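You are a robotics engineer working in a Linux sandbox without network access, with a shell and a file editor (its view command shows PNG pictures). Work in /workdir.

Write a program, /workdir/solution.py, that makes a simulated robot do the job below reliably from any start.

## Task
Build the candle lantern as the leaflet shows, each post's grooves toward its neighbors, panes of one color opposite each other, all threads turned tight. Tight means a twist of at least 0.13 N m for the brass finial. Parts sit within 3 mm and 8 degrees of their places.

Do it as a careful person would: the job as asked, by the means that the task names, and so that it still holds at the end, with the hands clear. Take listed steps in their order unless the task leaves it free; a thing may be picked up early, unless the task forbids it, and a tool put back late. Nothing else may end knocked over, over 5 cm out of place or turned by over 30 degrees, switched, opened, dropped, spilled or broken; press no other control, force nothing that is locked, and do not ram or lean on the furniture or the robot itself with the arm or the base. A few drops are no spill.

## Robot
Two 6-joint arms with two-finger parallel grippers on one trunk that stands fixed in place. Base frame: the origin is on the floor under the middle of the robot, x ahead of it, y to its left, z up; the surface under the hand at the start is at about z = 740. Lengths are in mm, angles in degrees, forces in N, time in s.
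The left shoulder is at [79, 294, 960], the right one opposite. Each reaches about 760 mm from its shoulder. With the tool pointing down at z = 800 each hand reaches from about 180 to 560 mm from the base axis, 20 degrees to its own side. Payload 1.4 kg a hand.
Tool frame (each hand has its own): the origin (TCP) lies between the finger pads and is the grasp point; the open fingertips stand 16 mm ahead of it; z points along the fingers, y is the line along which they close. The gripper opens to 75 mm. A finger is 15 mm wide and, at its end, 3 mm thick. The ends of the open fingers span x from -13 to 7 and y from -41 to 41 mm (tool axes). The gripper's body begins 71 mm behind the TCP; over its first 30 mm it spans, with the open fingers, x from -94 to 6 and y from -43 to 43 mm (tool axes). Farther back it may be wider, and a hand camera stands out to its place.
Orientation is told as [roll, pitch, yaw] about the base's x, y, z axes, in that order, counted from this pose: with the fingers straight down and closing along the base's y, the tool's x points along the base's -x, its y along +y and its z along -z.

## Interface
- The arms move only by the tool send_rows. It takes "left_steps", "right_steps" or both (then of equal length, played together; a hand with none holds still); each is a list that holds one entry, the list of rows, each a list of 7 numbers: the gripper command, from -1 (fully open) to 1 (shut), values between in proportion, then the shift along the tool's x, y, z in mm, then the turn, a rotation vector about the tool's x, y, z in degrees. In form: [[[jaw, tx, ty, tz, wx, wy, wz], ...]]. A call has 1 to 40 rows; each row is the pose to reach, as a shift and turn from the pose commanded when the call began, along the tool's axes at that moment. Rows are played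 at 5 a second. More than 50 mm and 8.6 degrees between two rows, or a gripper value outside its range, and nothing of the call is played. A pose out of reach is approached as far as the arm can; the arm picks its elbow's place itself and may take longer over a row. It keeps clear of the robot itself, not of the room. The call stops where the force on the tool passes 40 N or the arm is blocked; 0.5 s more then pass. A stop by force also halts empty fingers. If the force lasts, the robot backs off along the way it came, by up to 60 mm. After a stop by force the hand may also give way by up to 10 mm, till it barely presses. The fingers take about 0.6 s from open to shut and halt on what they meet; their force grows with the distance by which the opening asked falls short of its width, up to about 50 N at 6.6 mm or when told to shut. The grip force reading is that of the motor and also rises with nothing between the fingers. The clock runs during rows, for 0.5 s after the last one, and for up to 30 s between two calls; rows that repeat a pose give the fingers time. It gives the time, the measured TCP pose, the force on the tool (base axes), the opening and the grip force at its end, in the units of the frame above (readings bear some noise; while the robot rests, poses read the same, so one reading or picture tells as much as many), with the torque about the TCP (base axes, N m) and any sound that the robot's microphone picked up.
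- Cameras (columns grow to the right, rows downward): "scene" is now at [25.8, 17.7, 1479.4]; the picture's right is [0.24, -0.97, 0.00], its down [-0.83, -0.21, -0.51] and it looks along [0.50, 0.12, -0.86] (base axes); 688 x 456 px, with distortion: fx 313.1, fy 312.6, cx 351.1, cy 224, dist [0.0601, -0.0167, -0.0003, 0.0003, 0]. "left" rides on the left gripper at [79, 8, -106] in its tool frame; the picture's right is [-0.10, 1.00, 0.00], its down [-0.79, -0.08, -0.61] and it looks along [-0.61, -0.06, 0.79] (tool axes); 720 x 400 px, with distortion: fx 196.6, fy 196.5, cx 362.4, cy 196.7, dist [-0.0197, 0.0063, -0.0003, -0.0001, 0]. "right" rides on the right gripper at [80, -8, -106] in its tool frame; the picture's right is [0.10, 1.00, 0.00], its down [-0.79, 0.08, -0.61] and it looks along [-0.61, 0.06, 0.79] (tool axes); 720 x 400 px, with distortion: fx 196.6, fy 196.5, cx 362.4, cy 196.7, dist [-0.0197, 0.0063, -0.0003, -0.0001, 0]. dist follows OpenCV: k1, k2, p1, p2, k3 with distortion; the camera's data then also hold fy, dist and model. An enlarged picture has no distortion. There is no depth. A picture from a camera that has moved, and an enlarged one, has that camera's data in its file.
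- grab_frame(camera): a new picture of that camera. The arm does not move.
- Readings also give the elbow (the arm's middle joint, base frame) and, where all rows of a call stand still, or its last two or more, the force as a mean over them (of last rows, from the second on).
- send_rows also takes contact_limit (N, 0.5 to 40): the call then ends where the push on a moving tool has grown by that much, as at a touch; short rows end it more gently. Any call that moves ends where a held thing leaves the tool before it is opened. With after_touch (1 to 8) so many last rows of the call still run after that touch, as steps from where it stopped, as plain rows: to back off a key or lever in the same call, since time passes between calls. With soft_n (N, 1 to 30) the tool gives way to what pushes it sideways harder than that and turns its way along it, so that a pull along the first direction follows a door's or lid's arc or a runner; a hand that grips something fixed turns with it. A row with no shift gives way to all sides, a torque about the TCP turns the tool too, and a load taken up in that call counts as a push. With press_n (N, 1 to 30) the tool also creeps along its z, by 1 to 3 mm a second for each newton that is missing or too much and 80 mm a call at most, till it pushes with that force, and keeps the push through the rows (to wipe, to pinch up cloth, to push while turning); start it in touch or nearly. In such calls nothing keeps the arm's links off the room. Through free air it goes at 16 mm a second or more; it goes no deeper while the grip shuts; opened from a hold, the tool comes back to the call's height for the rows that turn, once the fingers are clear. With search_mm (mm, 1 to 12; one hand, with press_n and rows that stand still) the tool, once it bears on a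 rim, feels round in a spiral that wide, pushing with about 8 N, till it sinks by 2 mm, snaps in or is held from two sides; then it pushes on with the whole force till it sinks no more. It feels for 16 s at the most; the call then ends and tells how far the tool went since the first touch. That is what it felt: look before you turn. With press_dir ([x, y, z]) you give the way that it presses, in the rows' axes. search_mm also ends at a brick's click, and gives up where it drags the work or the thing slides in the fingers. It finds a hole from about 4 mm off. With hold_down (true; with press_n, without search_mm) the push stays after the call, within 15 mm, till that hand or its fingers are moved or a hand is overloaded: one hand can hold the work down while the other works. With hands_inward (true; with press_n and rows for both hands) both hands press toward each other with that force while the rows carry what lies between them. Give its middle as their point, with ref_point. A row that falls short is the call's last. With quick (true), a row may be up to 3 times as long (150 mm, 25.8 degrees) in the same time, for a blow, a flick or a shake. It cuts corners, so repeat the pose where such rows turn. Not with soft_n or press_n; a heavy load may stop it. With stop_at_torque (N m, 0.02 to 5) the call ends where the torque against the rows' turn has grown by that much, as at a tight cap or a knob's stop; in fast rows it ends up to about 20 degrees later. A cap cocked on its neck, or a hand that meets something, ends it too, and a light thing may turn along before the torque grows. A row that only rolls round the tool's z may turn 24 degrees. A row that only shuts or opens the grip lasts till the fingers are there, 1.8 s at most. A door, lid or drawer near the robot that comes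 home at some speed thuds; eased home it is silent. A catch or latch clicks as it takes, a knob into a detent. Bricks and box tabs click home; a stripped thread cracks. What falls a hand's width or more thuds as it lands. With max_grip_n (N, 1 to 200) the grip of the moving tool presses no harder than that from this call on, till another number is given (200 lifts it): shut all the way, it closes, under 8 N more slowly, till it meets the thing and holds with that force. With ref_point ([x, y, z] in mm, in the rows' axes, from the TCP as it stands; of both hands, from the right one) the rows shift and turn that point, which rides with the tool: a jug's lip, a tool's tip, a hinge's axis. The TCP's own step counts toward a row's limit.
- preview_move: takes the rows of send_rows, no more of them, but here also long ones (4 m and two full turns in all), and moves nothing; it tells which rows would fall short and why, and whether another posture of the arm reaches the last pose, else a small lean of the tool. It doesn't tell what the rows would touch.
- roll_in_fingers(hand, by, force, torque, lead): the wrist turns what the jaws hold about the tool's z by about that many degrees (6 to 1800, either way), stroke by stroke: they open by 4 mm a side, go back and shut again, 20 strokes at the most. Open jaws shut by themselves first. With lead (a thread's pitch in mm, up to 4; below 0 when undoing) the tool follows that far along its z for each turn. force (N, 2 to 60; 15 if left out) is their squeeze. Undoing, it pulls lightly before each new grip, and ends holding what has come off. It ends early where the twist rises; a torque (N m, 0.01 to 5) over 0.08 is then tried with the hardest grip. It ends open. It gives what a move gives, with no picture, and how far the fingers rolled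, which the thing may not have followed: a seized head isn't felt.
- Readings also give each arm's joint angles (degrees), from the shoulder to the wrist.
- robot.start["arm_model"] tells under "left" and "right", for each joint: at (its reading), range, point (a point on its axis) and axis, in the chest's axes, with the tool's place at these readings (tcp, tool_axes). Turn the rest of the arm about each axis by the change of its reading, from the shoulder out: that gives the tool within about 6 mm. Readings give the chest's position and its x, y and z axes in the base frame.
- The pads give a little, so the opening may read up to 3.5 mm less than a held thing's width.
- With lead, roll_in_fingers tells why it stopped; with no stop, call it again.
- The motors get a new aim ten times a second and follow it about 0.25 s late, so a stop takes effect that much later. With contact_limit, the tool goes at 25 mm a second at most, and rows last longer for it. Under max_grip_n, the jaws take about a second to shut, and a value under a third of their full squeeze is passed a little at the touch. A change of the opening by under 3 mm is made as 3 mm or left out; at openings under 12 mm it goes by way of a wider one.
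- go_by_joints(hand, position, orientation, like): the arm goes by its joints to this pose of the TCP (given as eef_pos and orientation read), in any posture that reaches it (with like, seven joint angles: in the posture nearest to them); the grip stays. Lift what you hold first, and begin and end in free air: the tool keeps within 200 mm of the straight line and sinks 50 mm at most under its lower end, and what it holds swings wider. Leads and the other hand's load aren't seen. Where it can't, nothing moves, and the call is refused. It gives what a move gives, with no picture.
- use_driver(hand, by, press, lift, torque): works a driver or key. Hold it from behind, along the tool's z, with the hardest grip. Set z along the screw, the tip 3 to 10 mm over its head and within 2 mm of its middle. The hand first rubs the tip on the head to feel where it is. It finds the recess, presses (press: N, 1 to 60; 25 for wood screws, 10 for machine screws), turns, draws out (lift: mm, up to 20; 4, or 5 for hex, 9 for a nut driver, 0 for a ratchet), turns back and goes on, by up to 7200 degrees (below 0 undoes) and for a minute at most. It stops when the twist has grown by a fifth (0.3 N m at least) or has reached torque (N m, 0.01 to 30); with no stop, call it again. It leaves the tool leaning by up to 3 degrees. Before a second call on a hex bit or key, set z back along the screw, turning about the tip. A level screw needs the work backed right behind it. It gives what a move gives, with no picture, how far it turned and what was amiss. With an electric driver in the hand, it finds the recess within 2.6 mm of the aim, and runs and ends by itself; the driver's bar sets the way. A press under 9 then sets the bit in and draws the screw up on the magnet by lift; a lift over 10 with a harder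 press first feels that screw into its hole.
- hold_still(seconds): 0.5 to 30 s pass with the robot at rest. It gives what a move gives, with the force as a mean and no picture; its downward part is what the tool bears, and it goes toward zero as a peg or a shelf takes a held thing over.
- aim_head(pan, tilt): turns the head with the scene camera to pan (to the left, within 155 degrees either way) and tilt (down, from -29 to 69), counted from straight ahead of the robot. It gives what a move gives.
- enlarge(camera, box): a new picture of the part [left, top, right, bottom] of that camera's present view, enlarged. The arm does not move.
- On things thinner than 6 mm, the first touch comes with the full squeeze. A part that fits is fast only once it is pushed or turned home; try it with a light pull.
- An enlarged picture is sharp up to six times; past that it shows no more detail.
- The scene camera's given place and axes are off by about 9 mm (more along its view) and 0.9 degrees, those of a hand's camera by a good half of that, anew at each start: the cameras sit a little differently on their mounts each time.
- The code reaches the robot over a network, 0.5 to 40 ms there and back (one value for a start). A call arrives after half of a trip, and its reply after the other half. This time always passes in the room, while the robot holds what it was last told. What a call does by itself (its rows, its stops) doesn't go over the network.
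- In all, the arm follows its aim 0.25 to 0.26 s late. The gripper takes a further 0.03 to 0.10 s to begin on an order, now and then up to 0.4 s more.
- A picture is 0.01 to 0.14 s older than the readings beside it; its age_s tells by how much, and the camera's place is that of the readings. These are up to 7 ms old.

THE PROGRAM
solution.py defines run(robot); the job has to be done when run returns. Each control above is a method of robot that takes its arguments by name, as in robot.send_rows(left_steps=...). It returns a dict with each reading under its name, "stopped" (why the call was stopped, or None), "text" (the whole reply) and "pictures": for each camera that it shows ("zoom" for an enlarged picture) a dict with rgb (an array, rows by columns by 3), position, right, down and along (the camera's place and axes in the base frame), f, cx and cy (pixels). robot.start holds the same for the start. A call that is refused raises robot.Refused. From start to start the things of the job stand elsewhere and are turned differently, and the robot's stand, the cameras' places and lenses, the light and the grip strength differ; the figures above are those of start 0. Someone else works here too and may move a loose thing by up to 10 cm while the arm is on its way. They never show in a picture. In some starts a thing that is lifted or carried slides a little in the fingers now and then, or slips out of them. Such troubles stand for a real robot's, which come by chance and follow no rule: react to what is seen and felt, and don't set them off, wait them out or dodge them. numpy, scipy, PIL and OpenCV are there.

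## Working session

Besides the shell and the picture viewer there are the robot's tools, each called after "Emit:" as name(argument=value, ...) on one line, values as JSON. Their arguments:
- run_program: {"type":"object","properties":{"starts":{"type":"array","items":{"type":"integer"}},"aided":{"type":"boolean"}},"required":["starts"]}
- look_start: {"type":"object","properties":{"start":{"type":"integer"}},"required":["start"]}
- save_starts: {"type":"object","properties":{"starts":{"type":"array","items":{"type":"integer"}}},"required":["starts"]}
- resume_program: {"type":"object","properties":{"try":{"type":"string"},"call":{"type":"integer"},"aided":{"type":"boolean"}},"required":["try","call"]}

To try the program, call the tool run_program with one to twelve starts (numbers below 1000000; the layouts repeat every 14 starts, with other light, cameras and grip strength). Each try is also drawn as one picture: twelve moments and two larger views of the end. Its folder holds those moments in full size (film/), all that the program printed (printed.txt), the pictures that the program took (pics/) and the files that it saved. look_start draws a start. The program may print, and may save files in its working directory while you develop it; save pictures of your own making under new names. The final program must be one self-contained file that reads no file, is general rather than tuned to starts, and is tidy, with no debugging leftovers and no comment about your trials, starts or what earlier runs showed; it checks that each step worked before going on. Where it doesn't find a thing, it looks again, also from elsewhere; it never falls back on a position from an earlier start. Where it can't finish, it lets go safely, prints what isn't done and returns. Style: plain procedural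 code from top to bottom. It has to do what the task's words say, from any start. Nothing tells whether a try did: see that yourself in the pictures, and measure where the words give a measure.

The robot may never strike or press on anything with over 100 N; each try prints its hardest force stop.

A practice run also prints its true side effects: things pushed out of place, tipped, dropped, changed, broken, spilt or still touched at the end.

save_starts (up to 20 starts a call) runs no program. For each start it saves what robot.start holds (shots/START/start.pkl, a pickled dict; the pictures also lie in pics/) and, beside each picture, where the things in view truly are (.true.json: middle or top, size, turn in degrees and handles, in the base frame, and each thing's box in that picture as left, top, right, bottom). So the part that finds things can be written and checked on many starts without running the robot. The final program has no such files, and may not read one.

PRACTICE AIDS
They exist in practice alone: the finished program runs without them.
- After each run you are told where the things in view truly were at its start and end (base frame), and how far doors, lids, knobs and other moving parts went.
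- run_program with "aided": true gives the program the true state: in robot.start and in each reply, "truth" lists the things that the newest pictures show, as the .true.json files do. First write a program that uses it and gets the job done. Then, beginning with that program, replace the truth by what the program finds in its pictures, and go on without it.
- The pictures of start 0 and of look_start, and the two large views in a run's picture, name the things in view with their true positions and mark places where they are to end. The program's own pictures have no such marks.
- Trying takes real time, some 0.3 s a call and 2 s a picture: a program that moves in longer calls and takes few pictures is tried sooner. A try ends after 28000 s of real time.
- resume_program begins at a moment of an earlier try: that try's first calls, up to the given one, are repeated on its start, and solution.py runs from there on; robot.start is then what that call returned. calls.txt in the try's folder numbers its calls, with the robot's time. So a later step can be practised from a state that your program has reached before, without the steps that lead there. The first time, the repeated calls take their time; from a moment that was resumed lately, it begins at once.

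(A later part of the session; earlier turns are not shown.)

```bash
cd /workdir/src; cat p7_plan.py
```

```text
# ---------------------------------------------------------------- planning a grip

def pinches(points, yaws, tilts, low):
    """Poses of the tool in a body's frame that pinch it at these points, with the fingertips no lower than low."""
    grasps = []
    for point in points:
        for tilt in tilts:
            slant = np.radians(abs(tilt))
            depth = np.clip(16 - (point[2] - low - 5.5 * np.sin(slant)) / np.cos(slant), 3, 14)
            grasps.append(tool(point, np.asarray(yaws, float), tilt) @ pose((0, 0, -depth)))
    return np.concatenate(grasps)


def four_ways(grasps):
    return np.concatenate([upright(yaw=yaw) @ grasps for yaw in range(0, 360, 90)])


def handling(grasps, width, opening, force, tilt):
    return Record(grasps=grasps, width=width, opening=opening, force=force, tilt=tilt)


ALL_ROUND = np.arange(0, 360, 15.)
HANDLING = {
    'base': handling(four_ways(pinches([(ROD_PITCH, ROD_PITCH, 118)], (135, -45), range(-20, 50, 10), 0)), 4.5, 30, 200, 15),
    'rack': handling(pinches([(x, y, 21) for x in (-46, 0, 46) for y in SLOTS], (0, 180), (*range(-10, 55, 10), 55), 11), 24, 38, 200, 30),
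    'cup': handling(pinches([(0, 0, 13)], ALL_ROUND, range(0, 55, 5), 6.5), 49.6, 64, 20, 20),
    'candle': handling(pinches([(0, 0, 54)], ALL_ROUND, range(0, 65, 10), 0), 40, 56, 20, 20),
    'post': handling(pinches([(0, 0, POST_HEIGHT - 13)], (0, 90, 180, 270), range(-15, 70, 5), 0), 20, 34, 35, 20),
    'frame': handling(four_ways(pinches([(x, 54, 7) for x in (-15, 0, 15)], (0, 180), range(-10, 55, 10), 2), ), 32, 48, 45, 10),
    'finial': handling(pinches([(0, 0, 7.5)], ALL_ROUND, range(0, 55, 5), 2), 21.4, 38, 20, 15),
}
for kind in PANES:
    HANDLING[kind] = handling(pinches([(x, 0, PANE_HEIGHT - 12) for x in (-18, 0, 18)], (0, 180), range(-30, 65, 5), 0), 5, 24, 35, 15)


def grips_all_round(points, yaws, tilts):
    """Poses of the tool in a body's frame that pinch it at these points, with the ends of the fingers or deeper."""
    return np.concatenate([tool(point, yaw, np.asarray(tilts, float)) @ pose((0, 0, -depth))
                           for point in points for yaw in yaws for depth in (8, 12)])


def righting(grasps, twins, leans):
    """How a fallen part may be gripped, which turns of it look alike, and at which leans it may be set down."""
    return Record(grasps=grasps, twins=np.array(twins), leans=np.array(leans, float))


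ANY_TURN = upright(yaw=ALL_ROUND)
RIGHTING = {
    'base': righting(HANDLING['base'].grasps, [pose()], ()),
    'cup': righting(grips_all_round([(0, 0, 8), (0, 0, 11)], [0], range(-180, 180, 5)), ANY_TURN, (20, 40, 90)),
    'candle': righting(grips_all_round([(0, 0, z) for z in (20, 34, 52)], [0], range(-180, 180, 10)), ANY_TURN, (12, 90)),
    'finial': righting(grips_all_round([(0, 0, 6), (0, 0, 8.5)], [0], range(-180, 180, 5)), ANY_TURN, (15, 30, 90)),
    'post': righting(grips_all_round([(0, 0, z) for z in (70, 90, 110)], range(0, 360, 90), range(-100, 101, 10)), [pose(), FLIPS['post']], (90,)),
    'frame': righting(grips_all_round([(x, 54, 5) for x in (-20, 0, 20)], (0, 180), range(-60, 61, 10)), [*QUARTERS, *QUARTERS @ FLIPS['frame']], (20,)),
}
for kind in PANES:
    RIGHTING[kind] = righting(pinches([(x, 0, PANE_HEIGHT - z) for z in (12, 4) for x in range(-32, 33, 16)], (0, 180), range(-60, 71, 10), 0),
                              [pose(), FLIPS[kind]], ())
ENTRY = {'cup': BASE_TOP - RECESS_FLOOR, 'candle': 18 - CUP_FLOOR, 'post': ROD_TOP - POCKET_FLOOR, 'finial': 4.5,
         'frame': ROD_TOP - POCKET_FLOOR - POST_HEIGHT, **dict.fromkeys(PANES, PANE_HEIGHT)}


def targets(parent, poses, entry=0., costs=0., direct=False):
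    """Poses in a parent, one of which a body is to take.

    It has to be lowered the last entry mm. Direct: it is not carried there, but lifted by entry and moved straight.
    """
    poses = np.asarray(poses)
    return Record(parent=parent, poses=poses.reshape(-1, 4, 4), entry=entry, costs=(np.zeros(poses.shape[:-2]) + costs).ravel(), direct=direct)


def in_room(parent, local):
    return local if parent is None else where(parent) @ local


def holder_of(body):
    return next((hand for hand in SIDE if load_of(hand) is body), None)


def grasp_of(hand):
    return inverse(where(load_of(hand))) @ hand_pose(hand)


def host_of(body):
    """What a body sits in, or the base if it has fallen on that."""
    base = world.bodies['base']
    on_base = body.fallen and np.abs(middle_of(body.kind, inverse(where(base)) @ where(body))[:2]).max() < 70
    return base if on_base else body.parent


def top_of(parent):
    return corners_of(family(lineage(parent)[-1]))[:, 2].max() if parent else TABLE


def hover_height(body, T, parent):
    """How far over the grasp T the open hand is clear of a body and of what it stands in."""
    own = 20 if body.fallen else body.shape.box[:, 2].max() - HANDLING[body.kind].grasps[:, 2, 3].min()
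    return np.maximum(top_of(parent) - T[..., 2, 3], own) + 30


def approach_height(body, T, grasp, parent):
    """How far over its place T a carried body, and the open hand after it, are clear of all that belongs to the parent."""
    return np.maximum(top_of(parent) - T[..., 2, 3] + 14, hover_height(body, T @ grasp, parent))


def lift_height(body):
    """How far a body has to rise until it is free."""
    own, others = skin_points([body]), skin_points(standing_but(family(body)))
    near = others[cKDTree(own[:, :2]).query(others[:, :2], distance_upper_bound=9)[0] < 9]
    return max(near[:, 2].max(initial=0) - own[:, 2].min() + 12, 36)


def withdrawn(T, distance):
    """The tool moved back from T as nearly upward as the fingers allow, which is square to the line on which they close."""
    slope = T[..., 2, 1:2]
    return pose(np.asarray(distance, float)[..., None] * unit(UP - slope * T[..., :3, 1] - slope ** 2 * T[..., :3, 2])) @ T


def column(T, height):
    """Poses on the tool's way from T back by this distance."""
    return withdrawn(T[..., None, :, :], np.asarray(height, float)[..., None] * np.array([0, .1, .25, .45, .7, 1]))


def strain(hand, paths):
    """A cost for paths that come near the arm's limits, infinite beyond them."""
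    least = slack(hand, joints_for(hand, paths)).min(-1)
    return np.where(least > 4, (np.maximum(24 - least, 0) / 12) ** 2, np.inf)


def over_table(mover, T):
    return (T[..., 2, :3] @ mover.corners.T).min(-1) + T[..., 2, 3] > TABLE + 1


def choose(body, goal):
    """The best hand, grasp and target for a body; None if there is no way.

    A fallen part that is hard to get at may be taken with the fingers barely open, or askew.
    """
    if lies_flat(body):
        return None
    how = HANDLING[body.kind]
    plan = best_grip(body, goal, how.opening, 0)
    if body.fallen and not holder_of(body):
        plan = plan or best_grip(body, goal, how.width + 9, 0)
        for skew in (1, 1.5, 2):
            plan = plan or best_grip(body, goal, how.opening, skew)
    return plan


def best_grip(body, goal, opening, skew):
    held, how, start = holder_of(body), HANDLING[body.kind], where(body)
    ends, best = in_room(goal.parent, goal.poses), None
    twins, grasps = pose()[None], grasp_of(held)[None] if held else how.grasps
    if body.fallen and not held:
        twins, grasps = RIGHTING[body.kind].twins, RIGHTING[body.kind].grasps
    skews = from_six(world.random.uniform(-skew, skew, (len(twins), len(grasps), 6)) * (0, 2, 0, 12, 0, 15))
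    picks, lift = start @ twins[:, None] @ grasps @ skews, 0 if goal.direct else lift_height(body)
    hovers = hover_height(body, picks, None if held else host_of(body))

    def drop_paths(grasp, ends):
        if not goal.direct:
            return column(ends @ grasp, approach_height(body, ends, grasp, goal.parent))
        ways = start @ from_six(to_six(inverse(start) @ ends)[:, None] * np.linspace(0, 1, 7)[:, None])
        return np.concatenate([column(ends @ grasp, hover_height(body, ends @ grasp, goal.parent)), raised(ways, goal.entry) @ grasp], 1)

    for hand in [held] if held else SIDE:
        mover, known = hand_bulk(hand, opening), {}
        before, after = surroundings(hand, [], []), surroundings(hand, family(body), [])

        def tightness(path, around):
            key = (path[[0, -1]].round(2) + 0.).tobytes()
            if key not in known:
                gap = clearance(hand, joints_for(hand, path), mover, around, 12).min()
                known[key] = (12 - gap) ** 2 / 40 if gap > 1 else np.inf
            return known[key]

        pick_costs = np.abs(180 - lean_of(picks) - how.tilt) / 40 + (body.kind in PANES) * np.maximum(grasps[:, 2, 3] - 110, 0) / 8
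        pick_costs += 7 * (body.kind == 'post') * (twins[:, None, 2, 2] < 0)
        if not held:
            free, skin = over_table(mover, picks), thin(hand_shape(SIDE[hand], round(opening)).skin, 150)
            free[free] = piecewise(lambda T: before.tree.query(apply(T, skin), distance_upper_bound=3)[0].min(-1), picks[free], 500) > 2
            paths = np.concatenate([column(picks[free], hovers[free]), raised(picks[free], np.maximum(hovers[free], lift))[:, None]], 1)
            pick_costs[free] += strain(hand, paths)
            pick_costs[~free] = np.inf
        drop_costs = np.full((len(grasps), len(ends)), np.inf)
        for g in np.flatnonzero(np.isfinite(pick_costs).any(0)):
            free = over_table(mover, ends @ grasps[g])
            if free.any():
                drop_costs[g, free] = strain(hand, drop_paths(grasps[g], ends[free])) + goal.costs[free]
        least = pick_costs + drop_costs.min(1, initial=np.inf)
        for t, g in zip(*np.unravel_index(np.argsort(least, axis=None), least.shape)):
            if least[t, g] >= (best.cost if best else np.inf) or len(known) > 1500:
                break
            pick_cost = pick_costs[t, g] + (0 if held else tightness(column(picks[t, g], hovers[t, g]), before))
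            for k in np.argsort(drop_costs[g])[:60 if held else 16]:
                limit = best.cost if best else np.inf
                if pick_cost + drop_costs[g, k] >= limit:
                    break
                cost = pick_cost + drop_costs[g, k] + tightness(drop_paths(grasps[g], ends[[k]])[0], after)
                if cost < limit:
                    best = Record(hand=hand, twin=twins[t], grasp=grasps[g], skew=skews[t, g], opening=opening,
                                  target=goal.poses[k], cost=cost)
    return best
```

```bash
cd /workdir/src; cat p8_act.py
```

```text
# ---------------------------------------------------------------- taking and placing

# How far a load may have slid in the fingers: across them, toward a finger and downward, and its turns about these ways.
SLIDE = np.array([1, .6, 3, 1, 2, 1])


def leeway(body, unsure):
    """How far a body may lie from where the model has it."""
    turn = 1e-3 if body.kind in ROUND else 1.5
    if lies_flat(body):
        return np.array([3, 1e-3, 3, 1e-3, 2, 1e-3])
    if body.fallen:
        return np.repeat((1.5, 2), 3)
    if body.parent is None:
        return on_table(3, turn)
    if body.parent.kind == 'rack':
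        return np.array([1, .3, 1e-3, 1.5, .1, .2])
    return on_table(1, 2 * turn, 3, 1) if unsure else on_table(.3, turn, .3, .2)


def sound_height(pictures, post):
    """The long edges of a post fit at any height, so this tries whether its ends lie lower."""
    start, local, tries = where(post), post.local, []
    for drop in (0, 5, 10, 15):
        put(post, raised(start, -drop))
        support = fit(pictures, [post], {post.name: on_table(.3, .3, 2, .2)}, (3, 2, 1.2)).support[2]
        tries.append((support, post.local) if drop else (support + .25, local))
    post.local = max(tries, key=lambda pair: pair[0])[1]


def flatten(hand, pane):
    """A pane lies flat between the pads: takes out of the model what it has beyond a degree and a millimetre."""
    T = inverse(hand_pose(hand)) @ where(pane)
    skew = np.cross(T[:3, 1] * np.sign(T[1, 1]), LEFT)
    T = pose(axes=about(unit(skew), max(np.degrees(length(skew)) - 1, 0))) @ T
    offset = T[:3, 3] @ T[:3, 1] * np.sign(T[1, 1])
    put(pane, hand_pose(hand) @ pose((np.clip(offset, -1, 1) - offset) * LEFT) @ T)


def look(hand, subject):
    """Fits the hands, the load and a thing on the table to new pictures of all cameras that face them."""
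    arm, load = world.arms[hand], load_of(hand)
    settle(hand)
    check_hold(hand)
    if load and load.kind in PANES:
        flatten(hand, load)
    held, root = family(arm.body)[1:], subject and lineage(subject)[-1]
    fixed = family(root) if root else []
    points = corners_of(held + fixed)
    hands = [h for h in SIDE if h == hand or in_view(h, hand_pose(h), skin_points(held + fixed)).mean() > .08]
    pictures = [snap(h, points, 16) for h in hands] + [snap('scene', points, 6)]
    freedom = {**{h + ' hand': HAND_DRIFT for h in hands}, **{b.name: leeway(b, b is subject) for b in fixed}}
    if load:
        T = where(load)
        put(arm.grip, upright(hand_pose(hand)[:3, 3], bearing(hand_pose(hand)[:3, 1]) - 90))
        put(load, T)
        freedom[arm.grip.name] = SLIDE
    before = {name: world.bodies[name].local for name in freedom}
    for doubt in (1, 2.5, 4):
        if root and doubt > 1:
            search(pictures, fixed, root, leeway(root, True) * doubt, 5, 400)
            if subject is not root:
                search(pictures, [subject], subject, leeway(subject, True) * doubt / 2, 4, 300)
        if load:
            fit(pictures, fixed, freedom, (6, 4))
            search(pictures, held, arm.grip, SLIDE * doubt * (.5, .6, .9, .6, .8, .6), 5, 400)
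        result = fit(pictures, fixed + held, freedom, (6, 4, 3, 2, 1.5, 1.2))
        missing = [b for b in (load, root, subject) if b and (result.share[b.name] < .5 if result.count[b.name] >= 12 else b is not root or b is subject)]
        if not missing:
            for h in hands:
                errors = world.arms[h].errors
                errors.root = hand_pose(h) @ inverse(before[h + ' hand']) @ errors.root
            for post in [b for b in (load, subject) if b and b.kind == 'post' and not b.fallen]:
                sound_height(pictures, post)
            return pictures
        for name, local in before.items():
            world.bodies[name].local = local
    raise Trouble('the %s is not where it was' % missing[0].name, missing[0])


def grips(hand, body):
    """Whether the fingers stand as far apart as they do on this body."""
    width = HANDLING[body.kind].width
    return max(width - 4.2, 2.2) < world.arms[hand].opening


def check_hold(hand):
    """Notices a load that has left the fingers."""
    load = load_of(hand)
    if load and not grips(hand, load):
        lose(load)
        load.dropped = True
        raise Trouble('the %s slipped out of the fingers' % load.name)


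def feel_way(hand, T, step, limit):
    """Moves the tool straight to T, or until something is in the way. Gives the distance that is left."""
    left = length(hand_pose(hand)[:3, 3] - T[:3, 3])
    while glide(hand, T, step, contact_limit=limit):
        check_hold(hand)
        before, left = left, length(hand_pose(hand)[:3, 3] - T[:3, 3])
        if before - left < 3 or left < 5:
            return left
    return 0.


def slide_to(hand, T, step=15.):
    stopped = glide(hand, T, step)
    check_hold(hand)
    if stopped:
        raise Trouble('the %s arm was stopped: %s' % (hand, stopped))


def reach_down(hand, body, T, hover):
    """Lowers the open fingers from this height over the grasp T to either side of a body."""
    slide_to(hand, withdrawn(T, hover - 5))
    if feel_way(hand, withdrawn(T, 5), 5, 6) > 3 or feel_way(hand, T, 1.5, 4) > 3.5:
        raise Trouble('something is in the way of the fingers at the %s' % body.name, body)


def pinch(hand, body, force=None):
    set_jaws(hand, 0, 1, max_grip_n=force or HANDLING[body.kind].force)
    rest()
    if not grips(hand, body) or world.arms[hand].opening > HANDLING[body.kind].width + 2.5:
        raise Trouble('the fingers did not get the %s' % body.name, body)


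def take(body, plan):
    """Grips a body. Gives the level to which the hand has to rise with it."""
    hand, body.local = plan.hand, body.local @ plan.twin
    pick = plan.grasp @ plan.skew
    hover = hover_height(body, where(body) @ pick, host_of(body))
    park(OTHER[hand])
    set_jaws(hand, plan.opening)
    travel(hand, joints_for(hand, withdrawn(where(body) @ pick, hover)))
    pictures = look(hand, body)
    if body.kind == 'post' and body.last is not None and not body.fallen and face_grooves(pictures, body):
        raise Trouble('the %s faces another way' % body.name)
    reach_down(hand, body, where(body) @ pick, hover)
    pinch(hand, body)
    put(body, hand_pose(hand) @ plan.skew @ inverse(hand_pose(hand)) @ where(body))
    attach(body, world.arms[hand].grip)
    return aim_of(hand)[2, 3] + max(lift_height(body), hover)


def draw_out(hand, stand, height=40):
    """Sets the load upright and draws it out of the rack or the holder. If that comes along, both are set back."""
    load, place = load_of(hand), stand.local
    start = upright(spot(load), yaw_of(where(load))) @ grasp_of(hand)
    slide_to(hand, start, 3)
    slide_to(hand, raised(start, height), 6)
    rest()
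    pictures, scores = [snap(camera, corners_of([stand]), 20) for camera in (hand, 'scene')], []
    for lift in (0, height):
        stand.local = raised(place, lift)
        scores.append(search(pictures, [stand], stand, on_table(2, 1, 1 + lift / 10, .2 + lift / 12), 5))
    stand.local = place
    if scores[1] > scores[0]:
        if feel_way(hand, start, 3, 5) < 6:
            release(hand, stand)
        raise Trouble('the %s came along with the %s' % (stand.name, load.name))


def release(hand, parent):
    body = load_of(hand)
    set_jaws(hand, HANDLING[body.kind].opening, 2)
    attach(body, parent)
    body.fallen, body.dropped = body.fallen and parent is None, False
    if parent is None and not body.fallen:
        body.local = upright((*spot(body)[:2], TABLE), yaw_of(where(body)))


def miss_of(body, parent, target):
    """How far a body lies from its target: shift and turn in the target's frame."""
    miss = inverse(in_room(parent, target)) @ where(body)
    return to_six(miss @ upright(yaw=-yaw_of(miss)) if body.kind in ROUND else miss)


def over(hand, goal, target, height):
    """The pose of the hand in which its load is this high over its target."""
    return raised(in_room(goal.parent, target), height) @ grasp_of(hand)


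def line_up(hand, goal, target):
    """Brings the load to just above its place, until the pictures show it in line."""
    body = load_of(hand)
    for _ in range(4):
        slide_to(hand, over(hand, goal, target, max(miss_of(body, goal.parent, target)[2] - 1, goal.entry + 5)), 5)
        feel_way(hand, over(hand, goal, target, goal.entry + 5), 4, 4)
        look(hand, goal.parent)
        if length(miss_of(body, goal.parent, target)[:2]) < 1:
            break


def lead_in(hand, goal, target, hover):
    """With the other hand watching, lines the load up with its place and feels it in."""
    body, path = load_of(hand), over(hand, goal, target, np.linspace(0, hover, 4))
    mouth = apply(raised(in_room(goal.parent, target), goal.entry - 20), prism(body.shape.box[:4, :2] * .5, 0, 50))
    watch(OTHER[hand], mouth, path[0, :3, 1], joints_for(hand, path))
    look(hand, goal.parent)
    if hover > goal.entry + 40:
        slide_to(hand, over(hand, goal, target, hover - 4), 5)
        feel_way(hand, over(hand, goal, target, goal.entry + 14), 8, 6)
        look(hand, goal.parent)
    for attempt in range(8):
        line_up(hand, goal, target)
        aside = pose(np.append(world.random.normal(0, .25 * min(attempt, 4), 2), 0))
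        feel_way(hand, aside @ over(hand, goal, target, goal.entry + 2.5), 3, 3)
        feel_way(hand, aside @ over(hand, goal, target, max(goal.entry - 8, -1)), 1.5, 3)
        look(hand, goal.parent)
        miss = miss_of(body, goal.parent, target)
        if miss[2] < goal.entry - 2.2 and length(miss[:2]) < 3:
            return
        slide_to(hand, raised(aim_of(hand), 6), 5)
    raise Trouble('the %s does not go in' % body.name)


def seat(hand, goal, target):
    """Lowers the load until it stands. Where it sticks on the way, it is eased and set straight."""
    body = load_of(hand)
    for _ in range(4):
        height = miss_of(body, goal.parent, target)[2]
        if height < 12 or feel_way(hand, over(hand, goal, target, 10), 5, 8) < 5 or goal.parent is None:
            feel_way(hand, over(hand, goal, target, -2.5), 1.5, 4)
            return
        slide_to(hand, raised(aim_of(hand), 3), 3)
        look(hand, goal.parent)
        slide_to(hand, over(hand, goal, target, miss_of(body, goal.parent, target)[2]), 3)
    raise Trouble('the %s sticks' % body.name)


def shift_directly(hand, goal, target):
    """Lifts the load a little, if at all, and moves it straight to its place."""
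    start, grasp = where(load_of(hand)), grasp_of(hand)
    end = in_room(goal.parent, target)
    way = np.concatenate([between(start, raised(start, goal.entry), 3), raised(between(start, end, 8, 5), goal.entry)])
    stopped = play(hand, joints_for(hand, way @ grasp))
    check_hold(hand)
    if stopped:
        raise Trouble('the %s arm was stopped: %s' % (hand, stopped))
    if goal.entry:
        look(hand, goal.parent)
        seat(hand, goal, target)


def carry(body, goal, plan):
    """Takes a body, unless it is in a hand already, brings it to its target and looks at the result."""
    hand, target, arm, stand = plan.hand, plan.target, world.arms[plan.hand], body.parent
    arm.goal, level = goal, 0
    if not holder_of(body):
        arm.tries, level = 0, take(body, plan)
    if stand and stand.kind in ('rack', 'holder'):
        draw_out(hand, stand)
    if goal.direct:
        shift_directly(hand, goal, target)
    else:
        slide_to(hand, raised(aim_of(hand), max(level - aim_of(hand)[2, 3], 0)), 6)
        hover = approach_height(body, in_room(goal.parent, target), grasp_of(hand), goal.parent)
        travel(hand, joints_for(hand, over(hand, goal, target, hover)))
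        if goal.entry:
            lead_in(hand, goal, target, hover)
        seat(hand, goal, target)
    release(hand, goal.parent)
    slide_to(hand, withdrawn(aim_of(hand), hover_height(body, hand_pose(hand), goal.parent)), 10)
    if not body.fallen:
        look(hand, body)
        return
    lose(body)
    if not inspect(body, body.last):
        raise Trouble('the %s is not where it was set down' % body.name)


def way_out(hand):
    """Joint angles that lift the hand straight up until it and its load are free, and whether the arm reaches so far."""
    load, heights = load_of(hand), np.arange(1, 220, 6.)
    least = max(lift_height(load) if load else 0, TABLE + 150 - hand_pose(hand)[2, 3])
    joints = joints_for(hand, raised(hand_pose(hand), heights))
    joints = joints[:np.append(slack(hand, joints) < -4, True).argmax()]
    if len(joints) == 0:
        return joints, True
    gaps = clearance(hand, joints, loaded_bulk(hand), surroundings(hand), 14)
    merits = np.minimum(gaps, 14) + np.minimum(heights[:len(joints)], least) / 10
    return joints[:merits.argmax() + 1], gaps[merits.argmax()] > 3


def back_out(hand):
    """Frees the hand. A load that it cannot lift clear is left where it is; that one is given back."""
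    arm, load = world.arms[hand], load_of(hand)
    joints, free = way_out(hand)
    left = load if load and (arm.goal.direct or not free) else None
    if left:
        release(hand, arm.goal.parent)
        joints, _ = way_out(hand)
    elif not load and arm.jaw > .99:
        set_jaws(hand, min(arm.opening + 16, 75), 2)
    if len(joints) > 1:
        play(hand, joints, contact_limit=15)
    return left


def regroup(suspect):
    """After trouble: frees and lifts the hands and looks over the table again."""
    for hand in SIDE:
        try:
            check_hold(hand)
        except Trouble as trouble:
            print(trouble)
        suspect = back_out(hand) or suspect
    resurvey(suspect)
```

```bash
cd /workdir/src; cat p9_job.py
```

```text
# ---------------------------------------------------------------- the job

SITE_MIDDLE = np.array([335., 0, TABLE])
TWINS = {'post': QUARTERS[:1], 'frame': QUARTERS, 'pink pane': QUARTERS[::2], 'teal pane': QUARTERS[::2],
         'cup': ANY_TURN, 'candle': ANY_TURN, 'finial': ANY_TURN}


def need(body):
    if not found(body):
        raise Trouble('the %s is not in sight' % body.name, body)
    return body


def move_best(bodies, goal):
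    """Carries the one of these bodies to the goal for which that is easiest. Gives whether there was a way."""
    plans = [(choose(need(body), goal), body) for body in bodies]
    plans = [(plan, body) for plan, body in plans if plan]
    if plans:
        plan, body = min(plans, key=lambda pair: pair[0].cost)
        carry(body, goal, plan)
    return bool(plans)


def footprint(body, T):
    outline = line_points(rim(body.shape.box[:4, :2], 0), 12)[0]
    return apply(T, np.vstack([outline, outline * .5]))


def free_places(body, lane):
    """Some free places on the table within easy reach, clear of the lantern's site and of a lane, and their costs."""
    radius = body.shape.radius
    places = WORK_AREA[(room_on_table(WORK_AREA) > radius + 25) & (np.abs(distance_to_arms(WORK_AREA) - 370) < 130)]
    places = places[(np.abs(places - world.site)[:, :2].max(1) > 115 + radius) & (np.abs(places[:, 1]) < 470) & (places[:, 0] > 230)]
    room = floor_points([body]).query(places[:, :2])[0] - radius
    costs = length(places - spot(body)) / 300 + np.maximum(70 - room, 0) / 20 + (np.abs(places[:, 1]) < 130) * (places[:, 0] > world.site[0])
    costs += 2 * (np.abs(places - world.site)[:, :2] < (85 + radius, 215 + radius)).all(1) * (places[:, 1] * spot(world.bodies['rack'])[1] > 0)
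    costs[(room < 12) | (cKDTree(lane).query(places)[0] < 85 + radius)] = np.inf
    best = []
    while len(best) < 10 and np.isfinite(costs).any():
        best.append((*places[costs.argmin()], costs.min()))
        costs[length(places - best[-1][:3]) < 40] = np.inf
    best = np.reshape(best, (-1, 4))
    return best[:, :3], best[:, 3]


def set_aside(body, lane=NOWHERE[None, :3, 3]):
    """Stands a body on a free part of the table, but a pane in the rack if it can. Gives whether there was a way.

    A fallen part may be let go at a lean from which it rights itself, or else be laid on its side for another grip.
    """
    rack = world.bodies['rack']
    if body.kind in PANES:
        slots = targets(rack, vacant(SLOT_SEATS, family(rack)[1:])[:, None] @ QUARTERS[::2], RACK_TOP - RACK_FLOOR)
        if found(rack) and move_best([body], slots):
            return True
        if not holder_of(body):
            return False
    places, costs = free_places(body, lane)
    leans = RIGHTING[body.kind].leans if body.fallen else ()
    ways = (LEFT, -LEFT) if body.kind in ROUND else (LEFT, -LEFT, AHEAD, -AHEAD)
    attitudes = np.array([np.eye(3)] + [about(way, lean) for lean in leans for way in ways])
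    turns = about(UP, yaw_of(where(body)) + ALL_ROUND[::2])[:, None] @ attitudes
    poses = pose(places[:, None, None], turns) @ pose(-body.shape.middle)
    poses = raised(poses, TABLE - (poses[..., 2, :3] @ np.vstack(body.shape.solids).T).min(-1) - poses[..., 2, 3])
    outward = unit((places - [min(map(shoulder, SIDE), key=lambda s: length(s - p)) for p in places]) * (1, 1, 0))
    awkward = np.maximum((poses[..., :3, 2] * outward[:, None, None]).sum(-1), 0)
    return len(places) and move_best([body], targets(None, poses, costs=costs[:, None, None] + lean_of(poses) / 15 + 2 * awkward * (lean_of(poses) > 60)))


def insist(done, text, *bodies):
    if not done:
        raise Trouble('there is no way to ' + text % tuple(b.name for b in bodies), *bodies[:1])


def choose_site():
    """A place for the base that both arms reach well and where few things have to make room."""
    base = world.bodies['base']
    sites = SITE_MIDDLE + np.stack(np.meshgrid(np.arange(-35, 90, 10), np.arange(-80, 81, 10), 0), -1).reshape(-1, 3)
    costs = (length(sites - SITE_MIDDLE) / 70) ** 2 + 100. * (room_on_table(footprint(base, pose(sites))).min(-1) < 12)
    for body in things():
        if body.parent is None and found(body) and body is not base:
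            gap = site_gap(body, sites)
            if body.kind in ROUND + ('frame',):
                costs += 1.5 * (gap < 30)
            else:
                costs += 100. * (gap < 15) + (np.maximum(110 - gap, 0) / 50) ** 2
    return sites[costs.argmin()]


def site_gap(body, sites):
    return np.abs(footprint(body, where(body)) - sites[..., None, :])[..., :2].max(-1).min(-1) - 70


def stand_base():
    """Brings the base to where both arms reach it, square to the robot."""
    base = need(world.bodies['base'])
    if length(spot(base) - world.site) < 25 and abs(wrap(yaw_of(where(base)), 90)) < 7 and not (base.dropped or base.fallen):
        return False
    for body in things(*ROUND, 'frame'):
        if found(body) and body.parent is None and site_gap(body, world.site) < 25:
            insist(set_aside(body), 'set the %s aside', body)
            return True
    insist(move_best([base], targets(None, pose(world.site) @ QUARTERS)), 'move the %s', base)
    return True


def in_lantern(*kinds):
    return [b for b in things(*kinds) if b.parent is world.bodies['base']]


def seated(body, seat):
    """Whether a part sits in this seat. One that has fallen into it has to be taken up and set down properly."""
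    miss = miss_of(body, world.bodies['base'], seat @ TWINS[body.kind][np.abs(wrap(yaw_of(inverse(seat @ TWINS[body.kind]) @ body.local))).argmin()])
    sunk = 8 * (body.kind == 'finial')
    near = length(miss[:2]) < 2.6 and -2.2 - sunk < miss[2] < 2.2 and length(miss[3:5]) < 5 and abs(miss[5]) < 6
    return near and not body.dropped


def in_place(kind, seats):
    return [b for b in in_lantern(kind) if any(seated(b, seat) for seat in seats)]


def vacant(seats, parts):
    return np.array([seat for seat in seats if all(length(b.local[:2, 3] - seat[:2, 3]) > 30 for b in parts)]).reshape(-1, 4, 4)


def fit_parts(kind, seats=None):
    """Sets the next part of this kind into one of the seats."""
    base, seats = need(world.bodies['base']), SEATS[kind] if seats is None else seats
    right = in_place(kind, seats)
    if len(right) == len(things(kind)):
        return False
    loose = [need(b) for b in things(kind) if not any(b is r for r in right)]
    loose = [b for b in loose if b.parent is base or b.fallen] or loose
    if not move_best(loose, targets(base, vacant(seats, right)[:, None] @ TWINS[kind], ENTRY[kind])):
        bring_nearer(loose[0])
    return True


def bring_nearer(body):
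    if body.parent is world.bodies['rack']:
        drag_rack()
    else:
        insist(set_aside(body) or lies_flat(body) and raise_pane(body) or body.parent is None and nudge(body), 'reach the %s', body)


def fit_posts():
    """Puts the next post on a rod, or turns one that is on its rod until its grooves face its neighbours."""
    base, posts = need(world.bodies['base']), in_lantern('post')
    for post in posts:
        seat = SEATS['post'][length(SEATS['post'][:, :2, 3] - post.local[:2, 3]).argmin()]
        if not seated(post, seat):
            turns = np.array([0.] if abs(wrap(yaw_of(seat) - yaw_of(post.local))) < 135 else [0., 90, -90])
            insist(move_best([post], targets(base, seat @ upright(yaw=turns), 8, 2. * (turns != 0), True)), 'turn the %s', post)
            return True
    loose = [need(b) for b in things('post') if b.parent is not base]
    if not loose:
        resurvey()
        return len(in_place('post', SEATS['post'])) < 4
    if not move_best(loose, targets(base, vacant(SEATS['post'], posts)[:, None] @ QUARTERS, ENTRY['post'], (0, 3, 4, 3))):
        bring_nearer(loose[0])
    return True


def fit_panes(kind):
    """Panes of one colour go opposite each other."""
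    sides = SEATS[kind]
    for pane in in_lantern(*PANES)[:1]:
        side = length(sides[:, :2, 3] - pane.local[:2, 3]).argmin()
        sides = sides[(side + (pane.kind != kind)) % 2::2]
    return fit_parts(kind, sides)


def rack_goal(ends, costs):
    """Those of the poses to which the rack can be dragged straight without touching anything."""
    rack = world.bodies['rack']
    ways = where(rack) @ from_six(to_six(inverse(where(rack)) @ ends)[:, None] * np.linspace(.2, 1, 5)[:, None])
    points = footprint(rack, ways)
    gaps = floor_points([rack]).query(points[..., :2], distance_upper_bound=50)[0].min(-1)
    free = (gaps > np.linspace(4, 14, 5)).all(-1) & (room_on_table(points).min((1, 2)) > 5)
    best = np.argsort(np.where(free, costs, np.inf))[:min(free.sum(), 40)]
    return targets(None, ends[best], 0, costs[best], True)


def drag_rack():
    """Drags the rack just so far that its panes are within reach."""
    rack = world.bodies['rack']
    if world.rack_home is None:
        world.rack_home = where(rack)
    moves = world.random.uniform(-1, 1, (3000, 3)) * (300, 300, 65) * world.random.uniform(.15, 1, (3000, 1))
    ends = upright(spot(rack) + moves * (1, 1, 0), yaw_of(where(rack)) + moves[:, 2])
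    costs, tilts = length(moves * (1, 1, 2)) / 100, np.array([0, 15, 30, 40, 50])
    grasps = pinches([(0, 0, PANE_HEIGHT - 12)], (0, 180), tilts, 0)
    for pane in family(rack)[1:]:
        picks = ends[:, None] @ pane.local @ grasps
        picks = np.stack([picks, raised(picks, 45)], -3)
        costs += np.min([(strain(hand, picks) + np.repeat(tilts, 2) / 100).min(-1) for hand in SIDE], 0) / 2
    insist(move_best([rack], rack_goal(ends[np.isfinite(costs)], costs[np.isfinite(costs)])), 'draw the %s nearer', rack)


def return_rack():
    if world.rack_home is None:
        return False
    rack = need(world.bodies['rack'])
    miss = miss_of(rack, None, world.rack_home)
    if length(miss[:2]) < 32 and abs(miss[5]) < 16:
        return False
    moves = world.random.uniform(-1, 1, (200, 3)) * (16, 16, 9)
    ends = world.rack_home @ upright(moves * (1, 1, 0), moves[:, 2])
    insist(move_best([rack], rack_goal(ends, length(moves) / 30)), 'push the %s back', rack)
    return True


def tighten_finials():
    loose = [finial for finial in in_lantern('finial') if not finial.tight]
    if loose:
        screw_down(loose[0])
    return bool(loose)


def calibrate_arms():
    for hand in SIDE:
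        if not world.arms[hand].calibrated:
            calibrate(hand)
    resurvey()
    world.site = choose_site()


def prepare():
    first_survey()
    persist(calibrate_arms)


STEPS = [('stand the base within reach', stand_base),
         ('set the cup into the recess', fit_parts, 'cup'),
         ('stand the candle in the cup', fit_parts, 'candle'),
         ('slide the posts onto the rods', fit_posts),
         ('slide in the pink panes', fit_panes, 'pink pane'),
         ('slide in the teal panes', fit_panes, 'teal pane'),
         ('put the rack back', return_rack),
         ('lay on the top frame', fit_parts, 'frame'),
         ('put on the finials', fit_parts, 'finial'),
         ('turn the finials tight', tighten_finials)]


def finish_carrying():
    """Brings a load that is still in a hand to its goal. One that keeps giving trouble is set down and inspected."""
    for hand, arm in world.arms.items():
        load = load_of(hand)
        if load:
            arm.tries += 1
            if arm.tries > 2 or not move_best([load], arm.goal):
                load.fallen = load.kind in RESTING
                insist(set_aside(load), 'set the %s down', load)
            return True
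    return False


def tidy_up():
    """Stands a fallen part up again. Panes are picked up when their turn comes."""
    if world.bodies['base'].fallen:
        return stand_base()
    return any(set_aside(body) or nudge(body) for body in standing() if body.fallen and body.kind not in PANES)


def persist(step, *arguments):
    """Repeats a step until it has nothing left to do. A step gives True when it has acted."""
    troubles, suspects = 0, []
    for _ in range(50):
        try:
            if suspects:
                regroup(suspects.pop())
            if not (finish_carrying() or tidy_up() or step(*arguments)):
                return
        except MISHAPS as trouble:
            troubles, suspects = troubles + 1, [getattr(trouble, 'suspect', None)]
            if troubles > 11:
                raise
            print('Trying again:', trouble)
    raise Trouble('the step does not come to an end')


def clear_hands():
    """Puts down what the hands still hold and swings them aside."""
    for hand in SIDE:
        for action in (back_out, put_down, park):
            try:
                action(hand)
            except MISHAPS as trouble:
                print('The %s hand:' % hand, trouble)


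def put_down(hand):
    """Sets a load aside or, failing that, lowers it onto what is under it and lets go, though not beside the table."""
    for _ in range(2):
        with suppress(*MISHAPS):
            if load_of(hand):
                set_aside(load_of(hand))
    load = load_of(hand)
    if load:
        insist(room_on_table(middle_of(load.kind, where(load))) > 30, 'let go of the %s safely', load)
        feel_way(hand, raised(hand_pose(hand), TABLE - skin_points([load])[:, 2].min()), 3, 4)
        release(hand, None)
        back_out(hand)


def run(robot):
    begin(robot)
    undone = [text for text, *_ in STEPS]
    try:
        prepare()
        for _, step, *arguments in STEPS:
            persist(step, *arguments)
            undone.pop(0)
    except MISHAPS as trouble:
        print('Giving up: %s. Not done: %s.' % (trouble, '; '.join(undone)))
    clear_hands()
```

```bash
cd /workdir/src; cat p6z_hunt.py
```

```text
# ---------------------------------------------------------------- finding things again, also parts that have fallen

# By how much a part may lean when it rests on something level.
RESTING = {'cup': (0, 90, 180), 'candle': (0, 90, 180), 'frame': (0,), 'base': (0,), 'post': (0, 90, 90, 90), 'finial': (0, 90, 118),
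           **dict.fromkeys(PANES, (90,))}
SIGHTS = all_round(160)
PLAIN_EDGE = .3
LIKELY, SURE = .3, .65
HAND_DRIFT = np.repeat((1, .25), 3)
FLAT = pose((0, -PANE_HEIGHT / 2, 2.5), about(AHEAD, -90))


@lru_cache
def aspects(kind):
    """Points inside a shape and on it, and for each direction in SIGHTS its visible edges and how large it looks."""
    form, views = SHAPES[kind], []
    faces, corners = stack_faces(form.faces), np.vstack(form.solids)
    for sight in SIGHTS:
        eye = form.middle + 400 * sight
        points, ways = outline(form, eye, 1 + form.radius // 30)
        weights = unhidden(faces @ pose(eye), points - eye) * length(np.cross(ways, sight))
        picks = np.searchsorted(weights.cumsum(), weights.sum() * (np.arange(70) + .5) / 70)
        views.append((points[picks], ways[picks], weights.sum(), ConvexHull(corners @ np.linalg.svd([sight])[2][1:].T).volume))
    points, ways, extent, area = map(np.array, zip(*views))
    inner = world.random.uniform(form.box.min(0), form.box.max(0), (1000, 3))
    inner = inner[((faces[..., :3] @ inner.T + faces[..., 3:]).max(1) < -.8).any(0)]
    return Record(points=points, ways=ways, extent=extent / extent.mean(), area=area / area.mean(), inner=inner[:50],
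                  outer=np.vstack([thin(corners, 32), thin(form.skin, 50)]))


def clues(picture, colour):
    """What a picture shows that the known things do not explain: patches of a colour, and edges, coarse and fine."""
    faces, colours = solids_in(picture)
    cells = picture.size * 170 // picture.size[0]
    pixels = (np.stack(np.meshgrid(*map(np.arange, cells)), -1).reshape(-1, 2) + .5) * picture.size / cells
    seen = table_depth(picture, pixels)
    shares = piecewise(lambda part: entering(faces, part), seen, 1500)
    bare = np.where(room_on_table(apply(where(picture.camera), seen)) > 0, 'table', 'grey')
    behind = np.where(shares.min(1) < 1, colours[shares.argmin(1)], bare)

    def spread_out(values):
        return cv2.resize(values.reshape(cells[::-1]).astype(np.float32), picture.size, interpolation=cv2.INTER_NEAREST)

    paint = colour_map(picture, colour) - sum(spread_out(behind == c) * colour_map(picture, c) for c in COLOURS if c in behind)
    paint *= 1 - cv2.dilate(spread_out((behind == 'grey') | (behind == colour)), np.ones((5, 5)))
    known = np.zeros((8, *picture.size[::-1]), np.uint8)
    for body in standing():
        points, normals = edges_in(picture, body, faces, 2)
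        x, y = project(picture, points).astype(int).T
        for turn in (-1, 0, 1):
            known[(np.round(bearing(normals) / 22.5).astype(int) + turn) % 8, y, x] = 255
    edges = {}
    for blur in (10, 3):
        near = np.array([cv2.dilate(layer, np.ones((blur + 5,) * 2)) > 0 for layer in known]) | (spread_out(behind == 'grey') > 0)
        edges[blur] = np.where(near, np.minimum(edge_map(picture, blur), int(255 * PLAIN_EDGE)), edge_map(picture, blur))
    picture.maps.clear()
    return Record(picture=picture, back=inverse(where(picture.camera)), paint=paint, edges=edges,
                  depth=spread_out(seen[:, 2] * np.minimum(shares.min(1), 1)))


def evidence(clue, kind, T, blur):
    """How much a picture speaks for a part in each of these poses; what is hidden counts neither for nor against."""
    picture, look, C = clue.picture, aspects(kind), clue.back @ T
    view = ((inverse(C)[:, :3, 3] - SHAPES[kind].middle) @ SIGHTS.T).argmax(1)

    def shows(seen):
        return inside(picture, seen, 0) & (seen[..., 2] < lookup(picture, clue.depth, seen) + 6)

    inner, seen = apply(C, look.inner), apply(C, look.points[view])
    layer = sector(picture, seen, apply(C, look.points[view] + look.ways[view]))
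    edge = (lookup(picture, clue.edges[blur], seen, layer) / 255 - PLAIN_EDGE) * shows(seen)
    paint = lookup(picture, clue.paint, inner) * shows(inner)
    return paint.mean(-1) * look.area[view] + 1.5 * edge.mean(-1) * look.extent[view]


def relief(bodies):
    """A map of the table: for each square mm, the height of those of the bodies that stand there."""
    heights = np.full((1400, 1000), TABLE, np.float32)
    for solid in sorted((apply(where(b), s) for b in bodies for s in b.shape.solids), key=lambda s: s[:, 2].max()):
        cv2.fillConvexPoly(heights, cv2.convexHull((solid[:, :2] + (0, 700)).astype(np.int32)), solid[:, 2].max())
    return heights


def on_map(values, points):
    x, y = np.moveaxis(np.nan_to_num(points[..., :2]), -1, 0)
    return values[np.clip(y + 700, 0, 1399).astype(int), np.clip(x, 0, 999).astype(int)]


def supports():
    """The relief of all that a part may rest on."""
    return cv2.erode(relief(standing()), np.ones((5, 5)))


def gap_under(kind, T, heights):
    """How far a part in these poses could sink; below zero it lies too deep."""
    points = apply(T, aspects(kind).outer)
    return (points[..., 2] - on_map(heights, points)).min(-1)


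def berths(kind):
    """Where a part of this kind can sit in something: pairs of that thing and the pose in it."""
    places = [('base', SEATS.get(kind, ()))] + [('holder', PEG_SEATS)] * (kind == 'post') + [('rack', SLOT_SEATS)] * (kind in PANES)
    return [(world.bodies[name], seat) for name, seats in places for seat in seats if found(world.bodies[name])]


def may_fall(body):
    return body.kind in RESTING and (body.kind != 'base' or body.dropped)


def about_middle(kind, axes):
    return pose(SHAPES[kind].middle, axes) @ pose(-SHAPES[kind].middle)


def middle_of(kind, T):
    return apply(T, [SHAPES[kind].middle])[..., 0, :]


def random_poses(kind, places):
    """Poses of a part with its middle at these places: half of them as on something level, half of them leaning."""
    count, random = len(places), world.random
    spin = about(UP, random.choice((0, 90, 180, 270), count) * (kind == 'post'))
    axes = about(UP, random.uniform(0, 360, count)) @ about(AHEAD, random.choice(RESTING[kind], count)) @ spin
    lean = about(AHEAD, random.choice((0, 0, 25, 90), count) * random.uniform(0, 1, count))
    return pose(places, about(UP, random.uniform(0, 360, count)) @ lean @ axes) @ pose(-SHAPES[kind].middle)


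def likeliest(pictures, body, places, count):
    """The poses of a lost part that explain the pictures best, and their scores: random guesses, bred for some rounds.

    It also gives the likeliest of the poses in which the part would sit in something.
    """
    kind, heights, found_clues = body.kind, supports(), [clues(picture, body.shape.colour) for picture in pictures]
    turns = [*QUARTERS, *upright(BASE_TOP * UP - POCKET_FLOOR * UP, ALL_ROUND)] if kind == 'post' else QUARTERS
    seats = np.array([where(parent) @ seat @ turn for parent, seat in berths(kind) for turn in turns] + [NOWHERE])
    near = max(body.shape.radius / 4, 12)

    def lowered(T):
        return piecewise(lambda part: raised(part, -gap_under(kind, part, heights)), T, 2000)

    def score(T, blur):
        seated = cKDTree(middle_of(kind, seats)).query(middle_of(kind, T))[0] < 5
        unlikely = np.minimum(np.abs(gap_under(kind, T, heights)) / (20 if len(pictures) == 1 else 80), .15 if len(pictures) > 1 else 1)
        return np.mean([evidence(clue, kind, T, blur) for clue in found_clues], 0) - unlikely * ~seated

    def fittest(T, scores, groups, each):
        """The best few of each of the best groups of like poses."""
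        marks, chosen = np.hstack([middle_of(kind, T), T[:, :3, 2] * near]), []
        left = np.argsort(-scores)
        while len(left) and len(chosen) < groups:
            like = length(marks[left] - marks[left[0]]) < near
            chosen.append(left[like][:each])
            left = left[~like]
        return np.concatenate(chosen)

    T = np.concatenate([seats, lowered(random_poses(kind, places))])
    for step, groups, blur in ((1, 120, 10), (.7, 60, 10), (.5, 30, 10), (.35, 20, 10), (.25, 12, 3), (.15, 10, 3), (.1, 8, 3), (.06, 8, 3)):
        T = T[fittest(T, piecewise(lambda part: score(part, blur), T, 2000), groups, 3)]
        parents = T[world.random.integers(len(T), size=3000)]
        sixes = world.random.normal(0, step, (3000, 6)) * np.repeat((7, 14), 3) * (world.random.uniform(size=(3000, 6)) < .6)
        middles = middle_of(kind, parents)
        children = pose(middles) @ from_six(sixes) @ pose(-middles) @ parents
        T = np.concatenate([T, children[:1500], lowered(children[1500:])])
    scores = piecewise(lambda part: score(part, 3), T, 2000)
    best = fittest(T, scores, count, 1)
    return Record(poses=T[best], scores=scores[best], seat=seats[(score(seats, 10) + score(seats, 3)).argmax()],
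                  score=lambda pose_: score(pose_[None], 3)[0])


def wick_shows(pictures, T):
    """How clearly the pictures show a wick on a candle in the pose T."""
    total = 0
    for picture in pictures:
        seen = apply(inverse(where(picture.camera)) @ T, np.arange(70., 76)[:, None] * UP)
        if inside(picture, seen, 9).all() and unhidden(blockers(picture), seen).all():
            across = np.arange(-4, 4.1, .25)[:, None, None] * unit(np.cross(seen[-1] - seen[0], seen[0]))
            light = np.log(lookup(picture, picture.smooth, seen + across).mean((1, 2)) + 8)
            left, right = light[:-14] - light[7:-7], light[14:] - light[7:-7]
            total += np.sqrt(np.maximum(left * right, 0).max()) - .05
    return total


def lies_flat(body):
    return body.kind in PANES and abs(where(body)[2, 1]) > .9993 and middle_of(body.kind, where(body))[2] < TABLE + 5.5


def foot_travel(body, T):
    """The ends of a post look alike; its foot is likely the one that lies nearer to where the foot was."""
    return length(T[:2, 3] - body.last[:2, 3]) if body.kind == 'post' and body.last is not None else 0


def settle_in(body):
    """Notes how a part that was found lies: in a seat, upright on the table, or fallen."""
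    if body.kind not in ROUND + ('base',):
        body.local = min(body.local, body.local @ FLIPS[body.kind], key=lambda T: lean_of(T) + foot_travel(body, T) / 3)
    for parent, seat in berths(body.kind):
        miss = inverse(where(parent) @ seat) @ body.local
        if lean_of(miss) < 6 and length(miss[:2, 3]) < 4 and abs(miss[2, 3]) < 8:
            attach(body, parent)
            return
    body.fallen = lean_of(body.local) > (3 if body.shape.radius > 90 else 7) or abs(body.local[2, 3] - TABLE) > 4 or body.kind in PANES
    if not body.fallen:
        body.local = upright((*middle_of(body.kind, body.local)[:2], TABLE), yaw_of(body.local))
    elif lies_flat(body):
        body.local = upright((*middle_of(body.kind, body.local)[:2], TABLE), bearing(body.local[:3, 2]) - 90) @ FLAT
    elif body.kind in ROUND:
        body.local = body.local @ upright(yaw=bearing(body.local[2, :2]))


FLIPS = {kind: about_middle(kind, about(unit(AHEAD + LEFT * (kind == 'post')), 180)) for kind in RESTING}


def free_hands():
    return [hand for hand, arm in world.arms.items() if arm.calibrated and not load_of(hand)]


def inspect(body, T, least=LIKELY):
    """Looks from three sides at a place where a lost part may lie, about in the pose T. Gives whether it is there."""
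    middle, points = middle_of(body.kind, T), apply(T, aspects(body.kind).inner[:12])
    region = middle + all_round(14) * (body.shape.radius + 30)
    before, body.local = snap('scene', region, 0), T
    for hand in sorted(free_hands(), key=lambda h: length(middle - shoulder(h))):
        watch(hand, points, unit(np.array([.2, -SIDE[hand], -1])), ignore=[body])
    body.local = NOWHERE
    pictures = [snap(hand, region, 0) for hand in free_hands() if in_view(hand, hand_pose(hand), points).mean() > .5]
    seen = apply(inverse(where(before.camera)), np.vstack([points, region]))
    pictures.append(max(snap('scene', region, 0), before, key=lambda picture: unhidden(stack_faces(picture.robot), seen).sum()))
    return recognise(pictures, body, T, least)


def recognise(pictures, body, T, least):
    """Fits a lost part to close pictures of the place round the pose T. Gives whether it is there."""
    def fitted(guess, freedom, bonus):
        body.local = guess
        share = fit(pictures, [body], {body.name: freedom}, (4, 3, 2, 1.5)).overall
        return Record(pose=body.local, share=share, score=guesses.score(body.local) + bonus)

    fit(pictures, standing(), {hand + ' hand': HAND_DRIFT for hand in SIDE}, (8, 6, 4, 3, 2))
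    places = middle_of(body.kind, T) + world.random.normal(0, 8 + body.shape.radius / 6, (25000, 3))
    guesses = likeliest(pictures, body, places, 4)
    alike = QUARTERS if body.kind == 'post' else [pose(), FLIPS[body.kind]] if body.kind in ROUND else [pose()]
    fits = [fitted(guess @ turn, np.repeat((3, 4), 3), 0) for guess in guesses.poses[guesses.scores > guesses.scores[0] - .25] for turn in alike]
    if guesses.score(guesses.seat) > max(LIKELY, guesses.scores[0] - .35):
        fits += [fitted(guesses.seat @ turn, on_table(.3, 2, 1, .3), .25) for turn in (QUARTERS if body.kind == 'post' else [pose()])]
    best = max(fits, key=lambda f: f.score + f.share)
    body.local = best.pose
    if body.kind == 'candle':
        body.local = max(best.pose, best.pose @ FLIPS['candle'], key=lambda T: wick_shows(pictures, T))
    merit = best.score + max(best.share - .55, 0) - .2 * (len(pictures) == 1)
    if body.kind not in ROUND and body.last is not None:
        merit -= max(length(middle_of(body.kind, best.pose) - middle_of(body.kind, body.last)) - 200, 0) / 300
    if merit > least and best.share > .35 and room_on_table(middle_of(body.kind, best.pose)) > -5:
        settle_in(body)
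    else:
        body.local = NOWHERE
        body.hints.append(best)
    return found(body)


def find_lost(picture, lost, leads=()):
    """Looks for lost things all over a picture, and inspects the places where parts may lie, the likeliest first."""
    leads = list(leads)
    for body in [b for b in lost if not found(b)]:
        if not may_fall(body):
            find(picture, body)
            continue
        places = world.random.uniform(WORK_AREA.min(0), WORK_AREA.max(0), (200000, 3))
        if body.last is not None:
            places[:60000] = middle_of(body.kind, body.last) + world.random.normal(0, 80, (60000, 3))
        places[:, 2], reach = TABLE, 660 + body.shape.radius / 2
        places = places[(distance_to_arms(places) < reach) & (room_on_table(places) > -10)]
        places = np.vstack([places[inside(picture, apply(inverse(where(picture.camera)), places), -40)][:90000], places[:1]])
        guesses = likeliest([picture], body, places, 8)
        leads += [(score, body, T) for score, T in zip(guesses.scores, guesses.poses) if score > LIKELY and distance_to_arms(middle_of(body.kind, T)) < reach]
    tried = []
    for _, body, T in sorted(leads, key=lambda lead: -lead[0]):
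        place = middle_of(body.kind, T)
        before = [p for kind, p in tried if kind == body.kind]
        if not found(body) and len(before) < (2 if body.sought else 5) and all(length(place - p) > 30 for p in before):
            tried.append((body.kind, place))
            inspect(body, T, SURE)


def seek_from_above(lost):
    """Looks for things with the hand cameras, first where the scene camera cannot see."""
    points = WORK_AREA[(distance_to_arms(WORK_AREA) < 720) & (room_on_table(WORK_AREA) > 10)] + 12 * UP
    points = points[floor_points().query(points[:, :2])[0] > 12]
    hidden = ~in_sight(spot(world.bodies['scene']), points, surroundings('left', postures=[]))
    points = np.vstack([thin(points[hidden], 110), thin(points, 90)])
    weights = np.where(np.arange(len(points)) < min(hidden.sum(), 110), 1, .15)
    for body in [b for b in lost if b.last is not None]:
        weights *= 1 + 4 * (length(points[:, :2] - body.last[:2, 3]) < 130)
    for _ in range(8 if free_hands() else 0):
        if all(map(found, lost)):
            break
        park_both()
        views = {hand: best_view(hand, points, weights) for hand in free_hands()}
        hand = max(views, key=lambda h: views[h][1] @ weights)
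        joints, shown = views[hand]
        weights[shown] *= .05
        if shown.any() and try_travel(hand, joints, 35):
            settle(hand)
            find_lost(mosaic(hand, np.vstack([points[shown] + offset for offset in prism(rectangle(30, 30), -12, 60)])), lost)


def covered(stand):
    """Whether a part that has just been dropped may lie on this thing and hide it."""
    dropped = [b for b in things() if b.dropped and not (found(b) or b.sought)]
    return not may_fall(stand) and any(length(b.last[:2, 3] - spot(stand)[:2]) < stand.shape.radius + 50 for b in dropped)


def resurvey(suspect=None):
    """With both arms aside, checks that the things are where the model has them, and seeks those that are not.

    A thing that stays hidden is not sought in earnest again until it is needed.
    """
    park_both()
    rest()
    for root in [b for b in standing() if b.parent is None]:
        shown = in_sight(spot(world.bodies['scene']), thin(skin_points([root]), 60), surroundings('left', family(root)))
        before = root.local
        if root.fallen or ((root.kind not in ROUND or shown.mean() > .5) and not confirm('scene', root)):
            root.local = before
            if not covered(root):
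                lose(root)
    if suspect:
        suspect.sought = False
        if may_fall(suspect) and any(suspect is b for b in standing()):
            lose(suspect)
    lost = sorted((b for b in things() if b.parent is None and not found(b)), key=may_fall)
    wanted = [b for b in lost if not b.sought]
    if lost:
        traces = [b for b in wanted if may_fall(b) and b.last is not None]
        find_lost(overview(), lost, [(SURE, b, raised(b.last, -max(gap_under(b.kind, b.last, supports()), 0))) for b in traces])
    if not all(map(found, wanted)):
        seek_from_above(wanted)
    for body in wanted:
        if not found(body) and body.hints and (body is suspect or body.dropped):
            inspect(body, max(body.hints, key=lambda hint: hint.score).pose)
        body.sought = not found(body)
    park_both()
```

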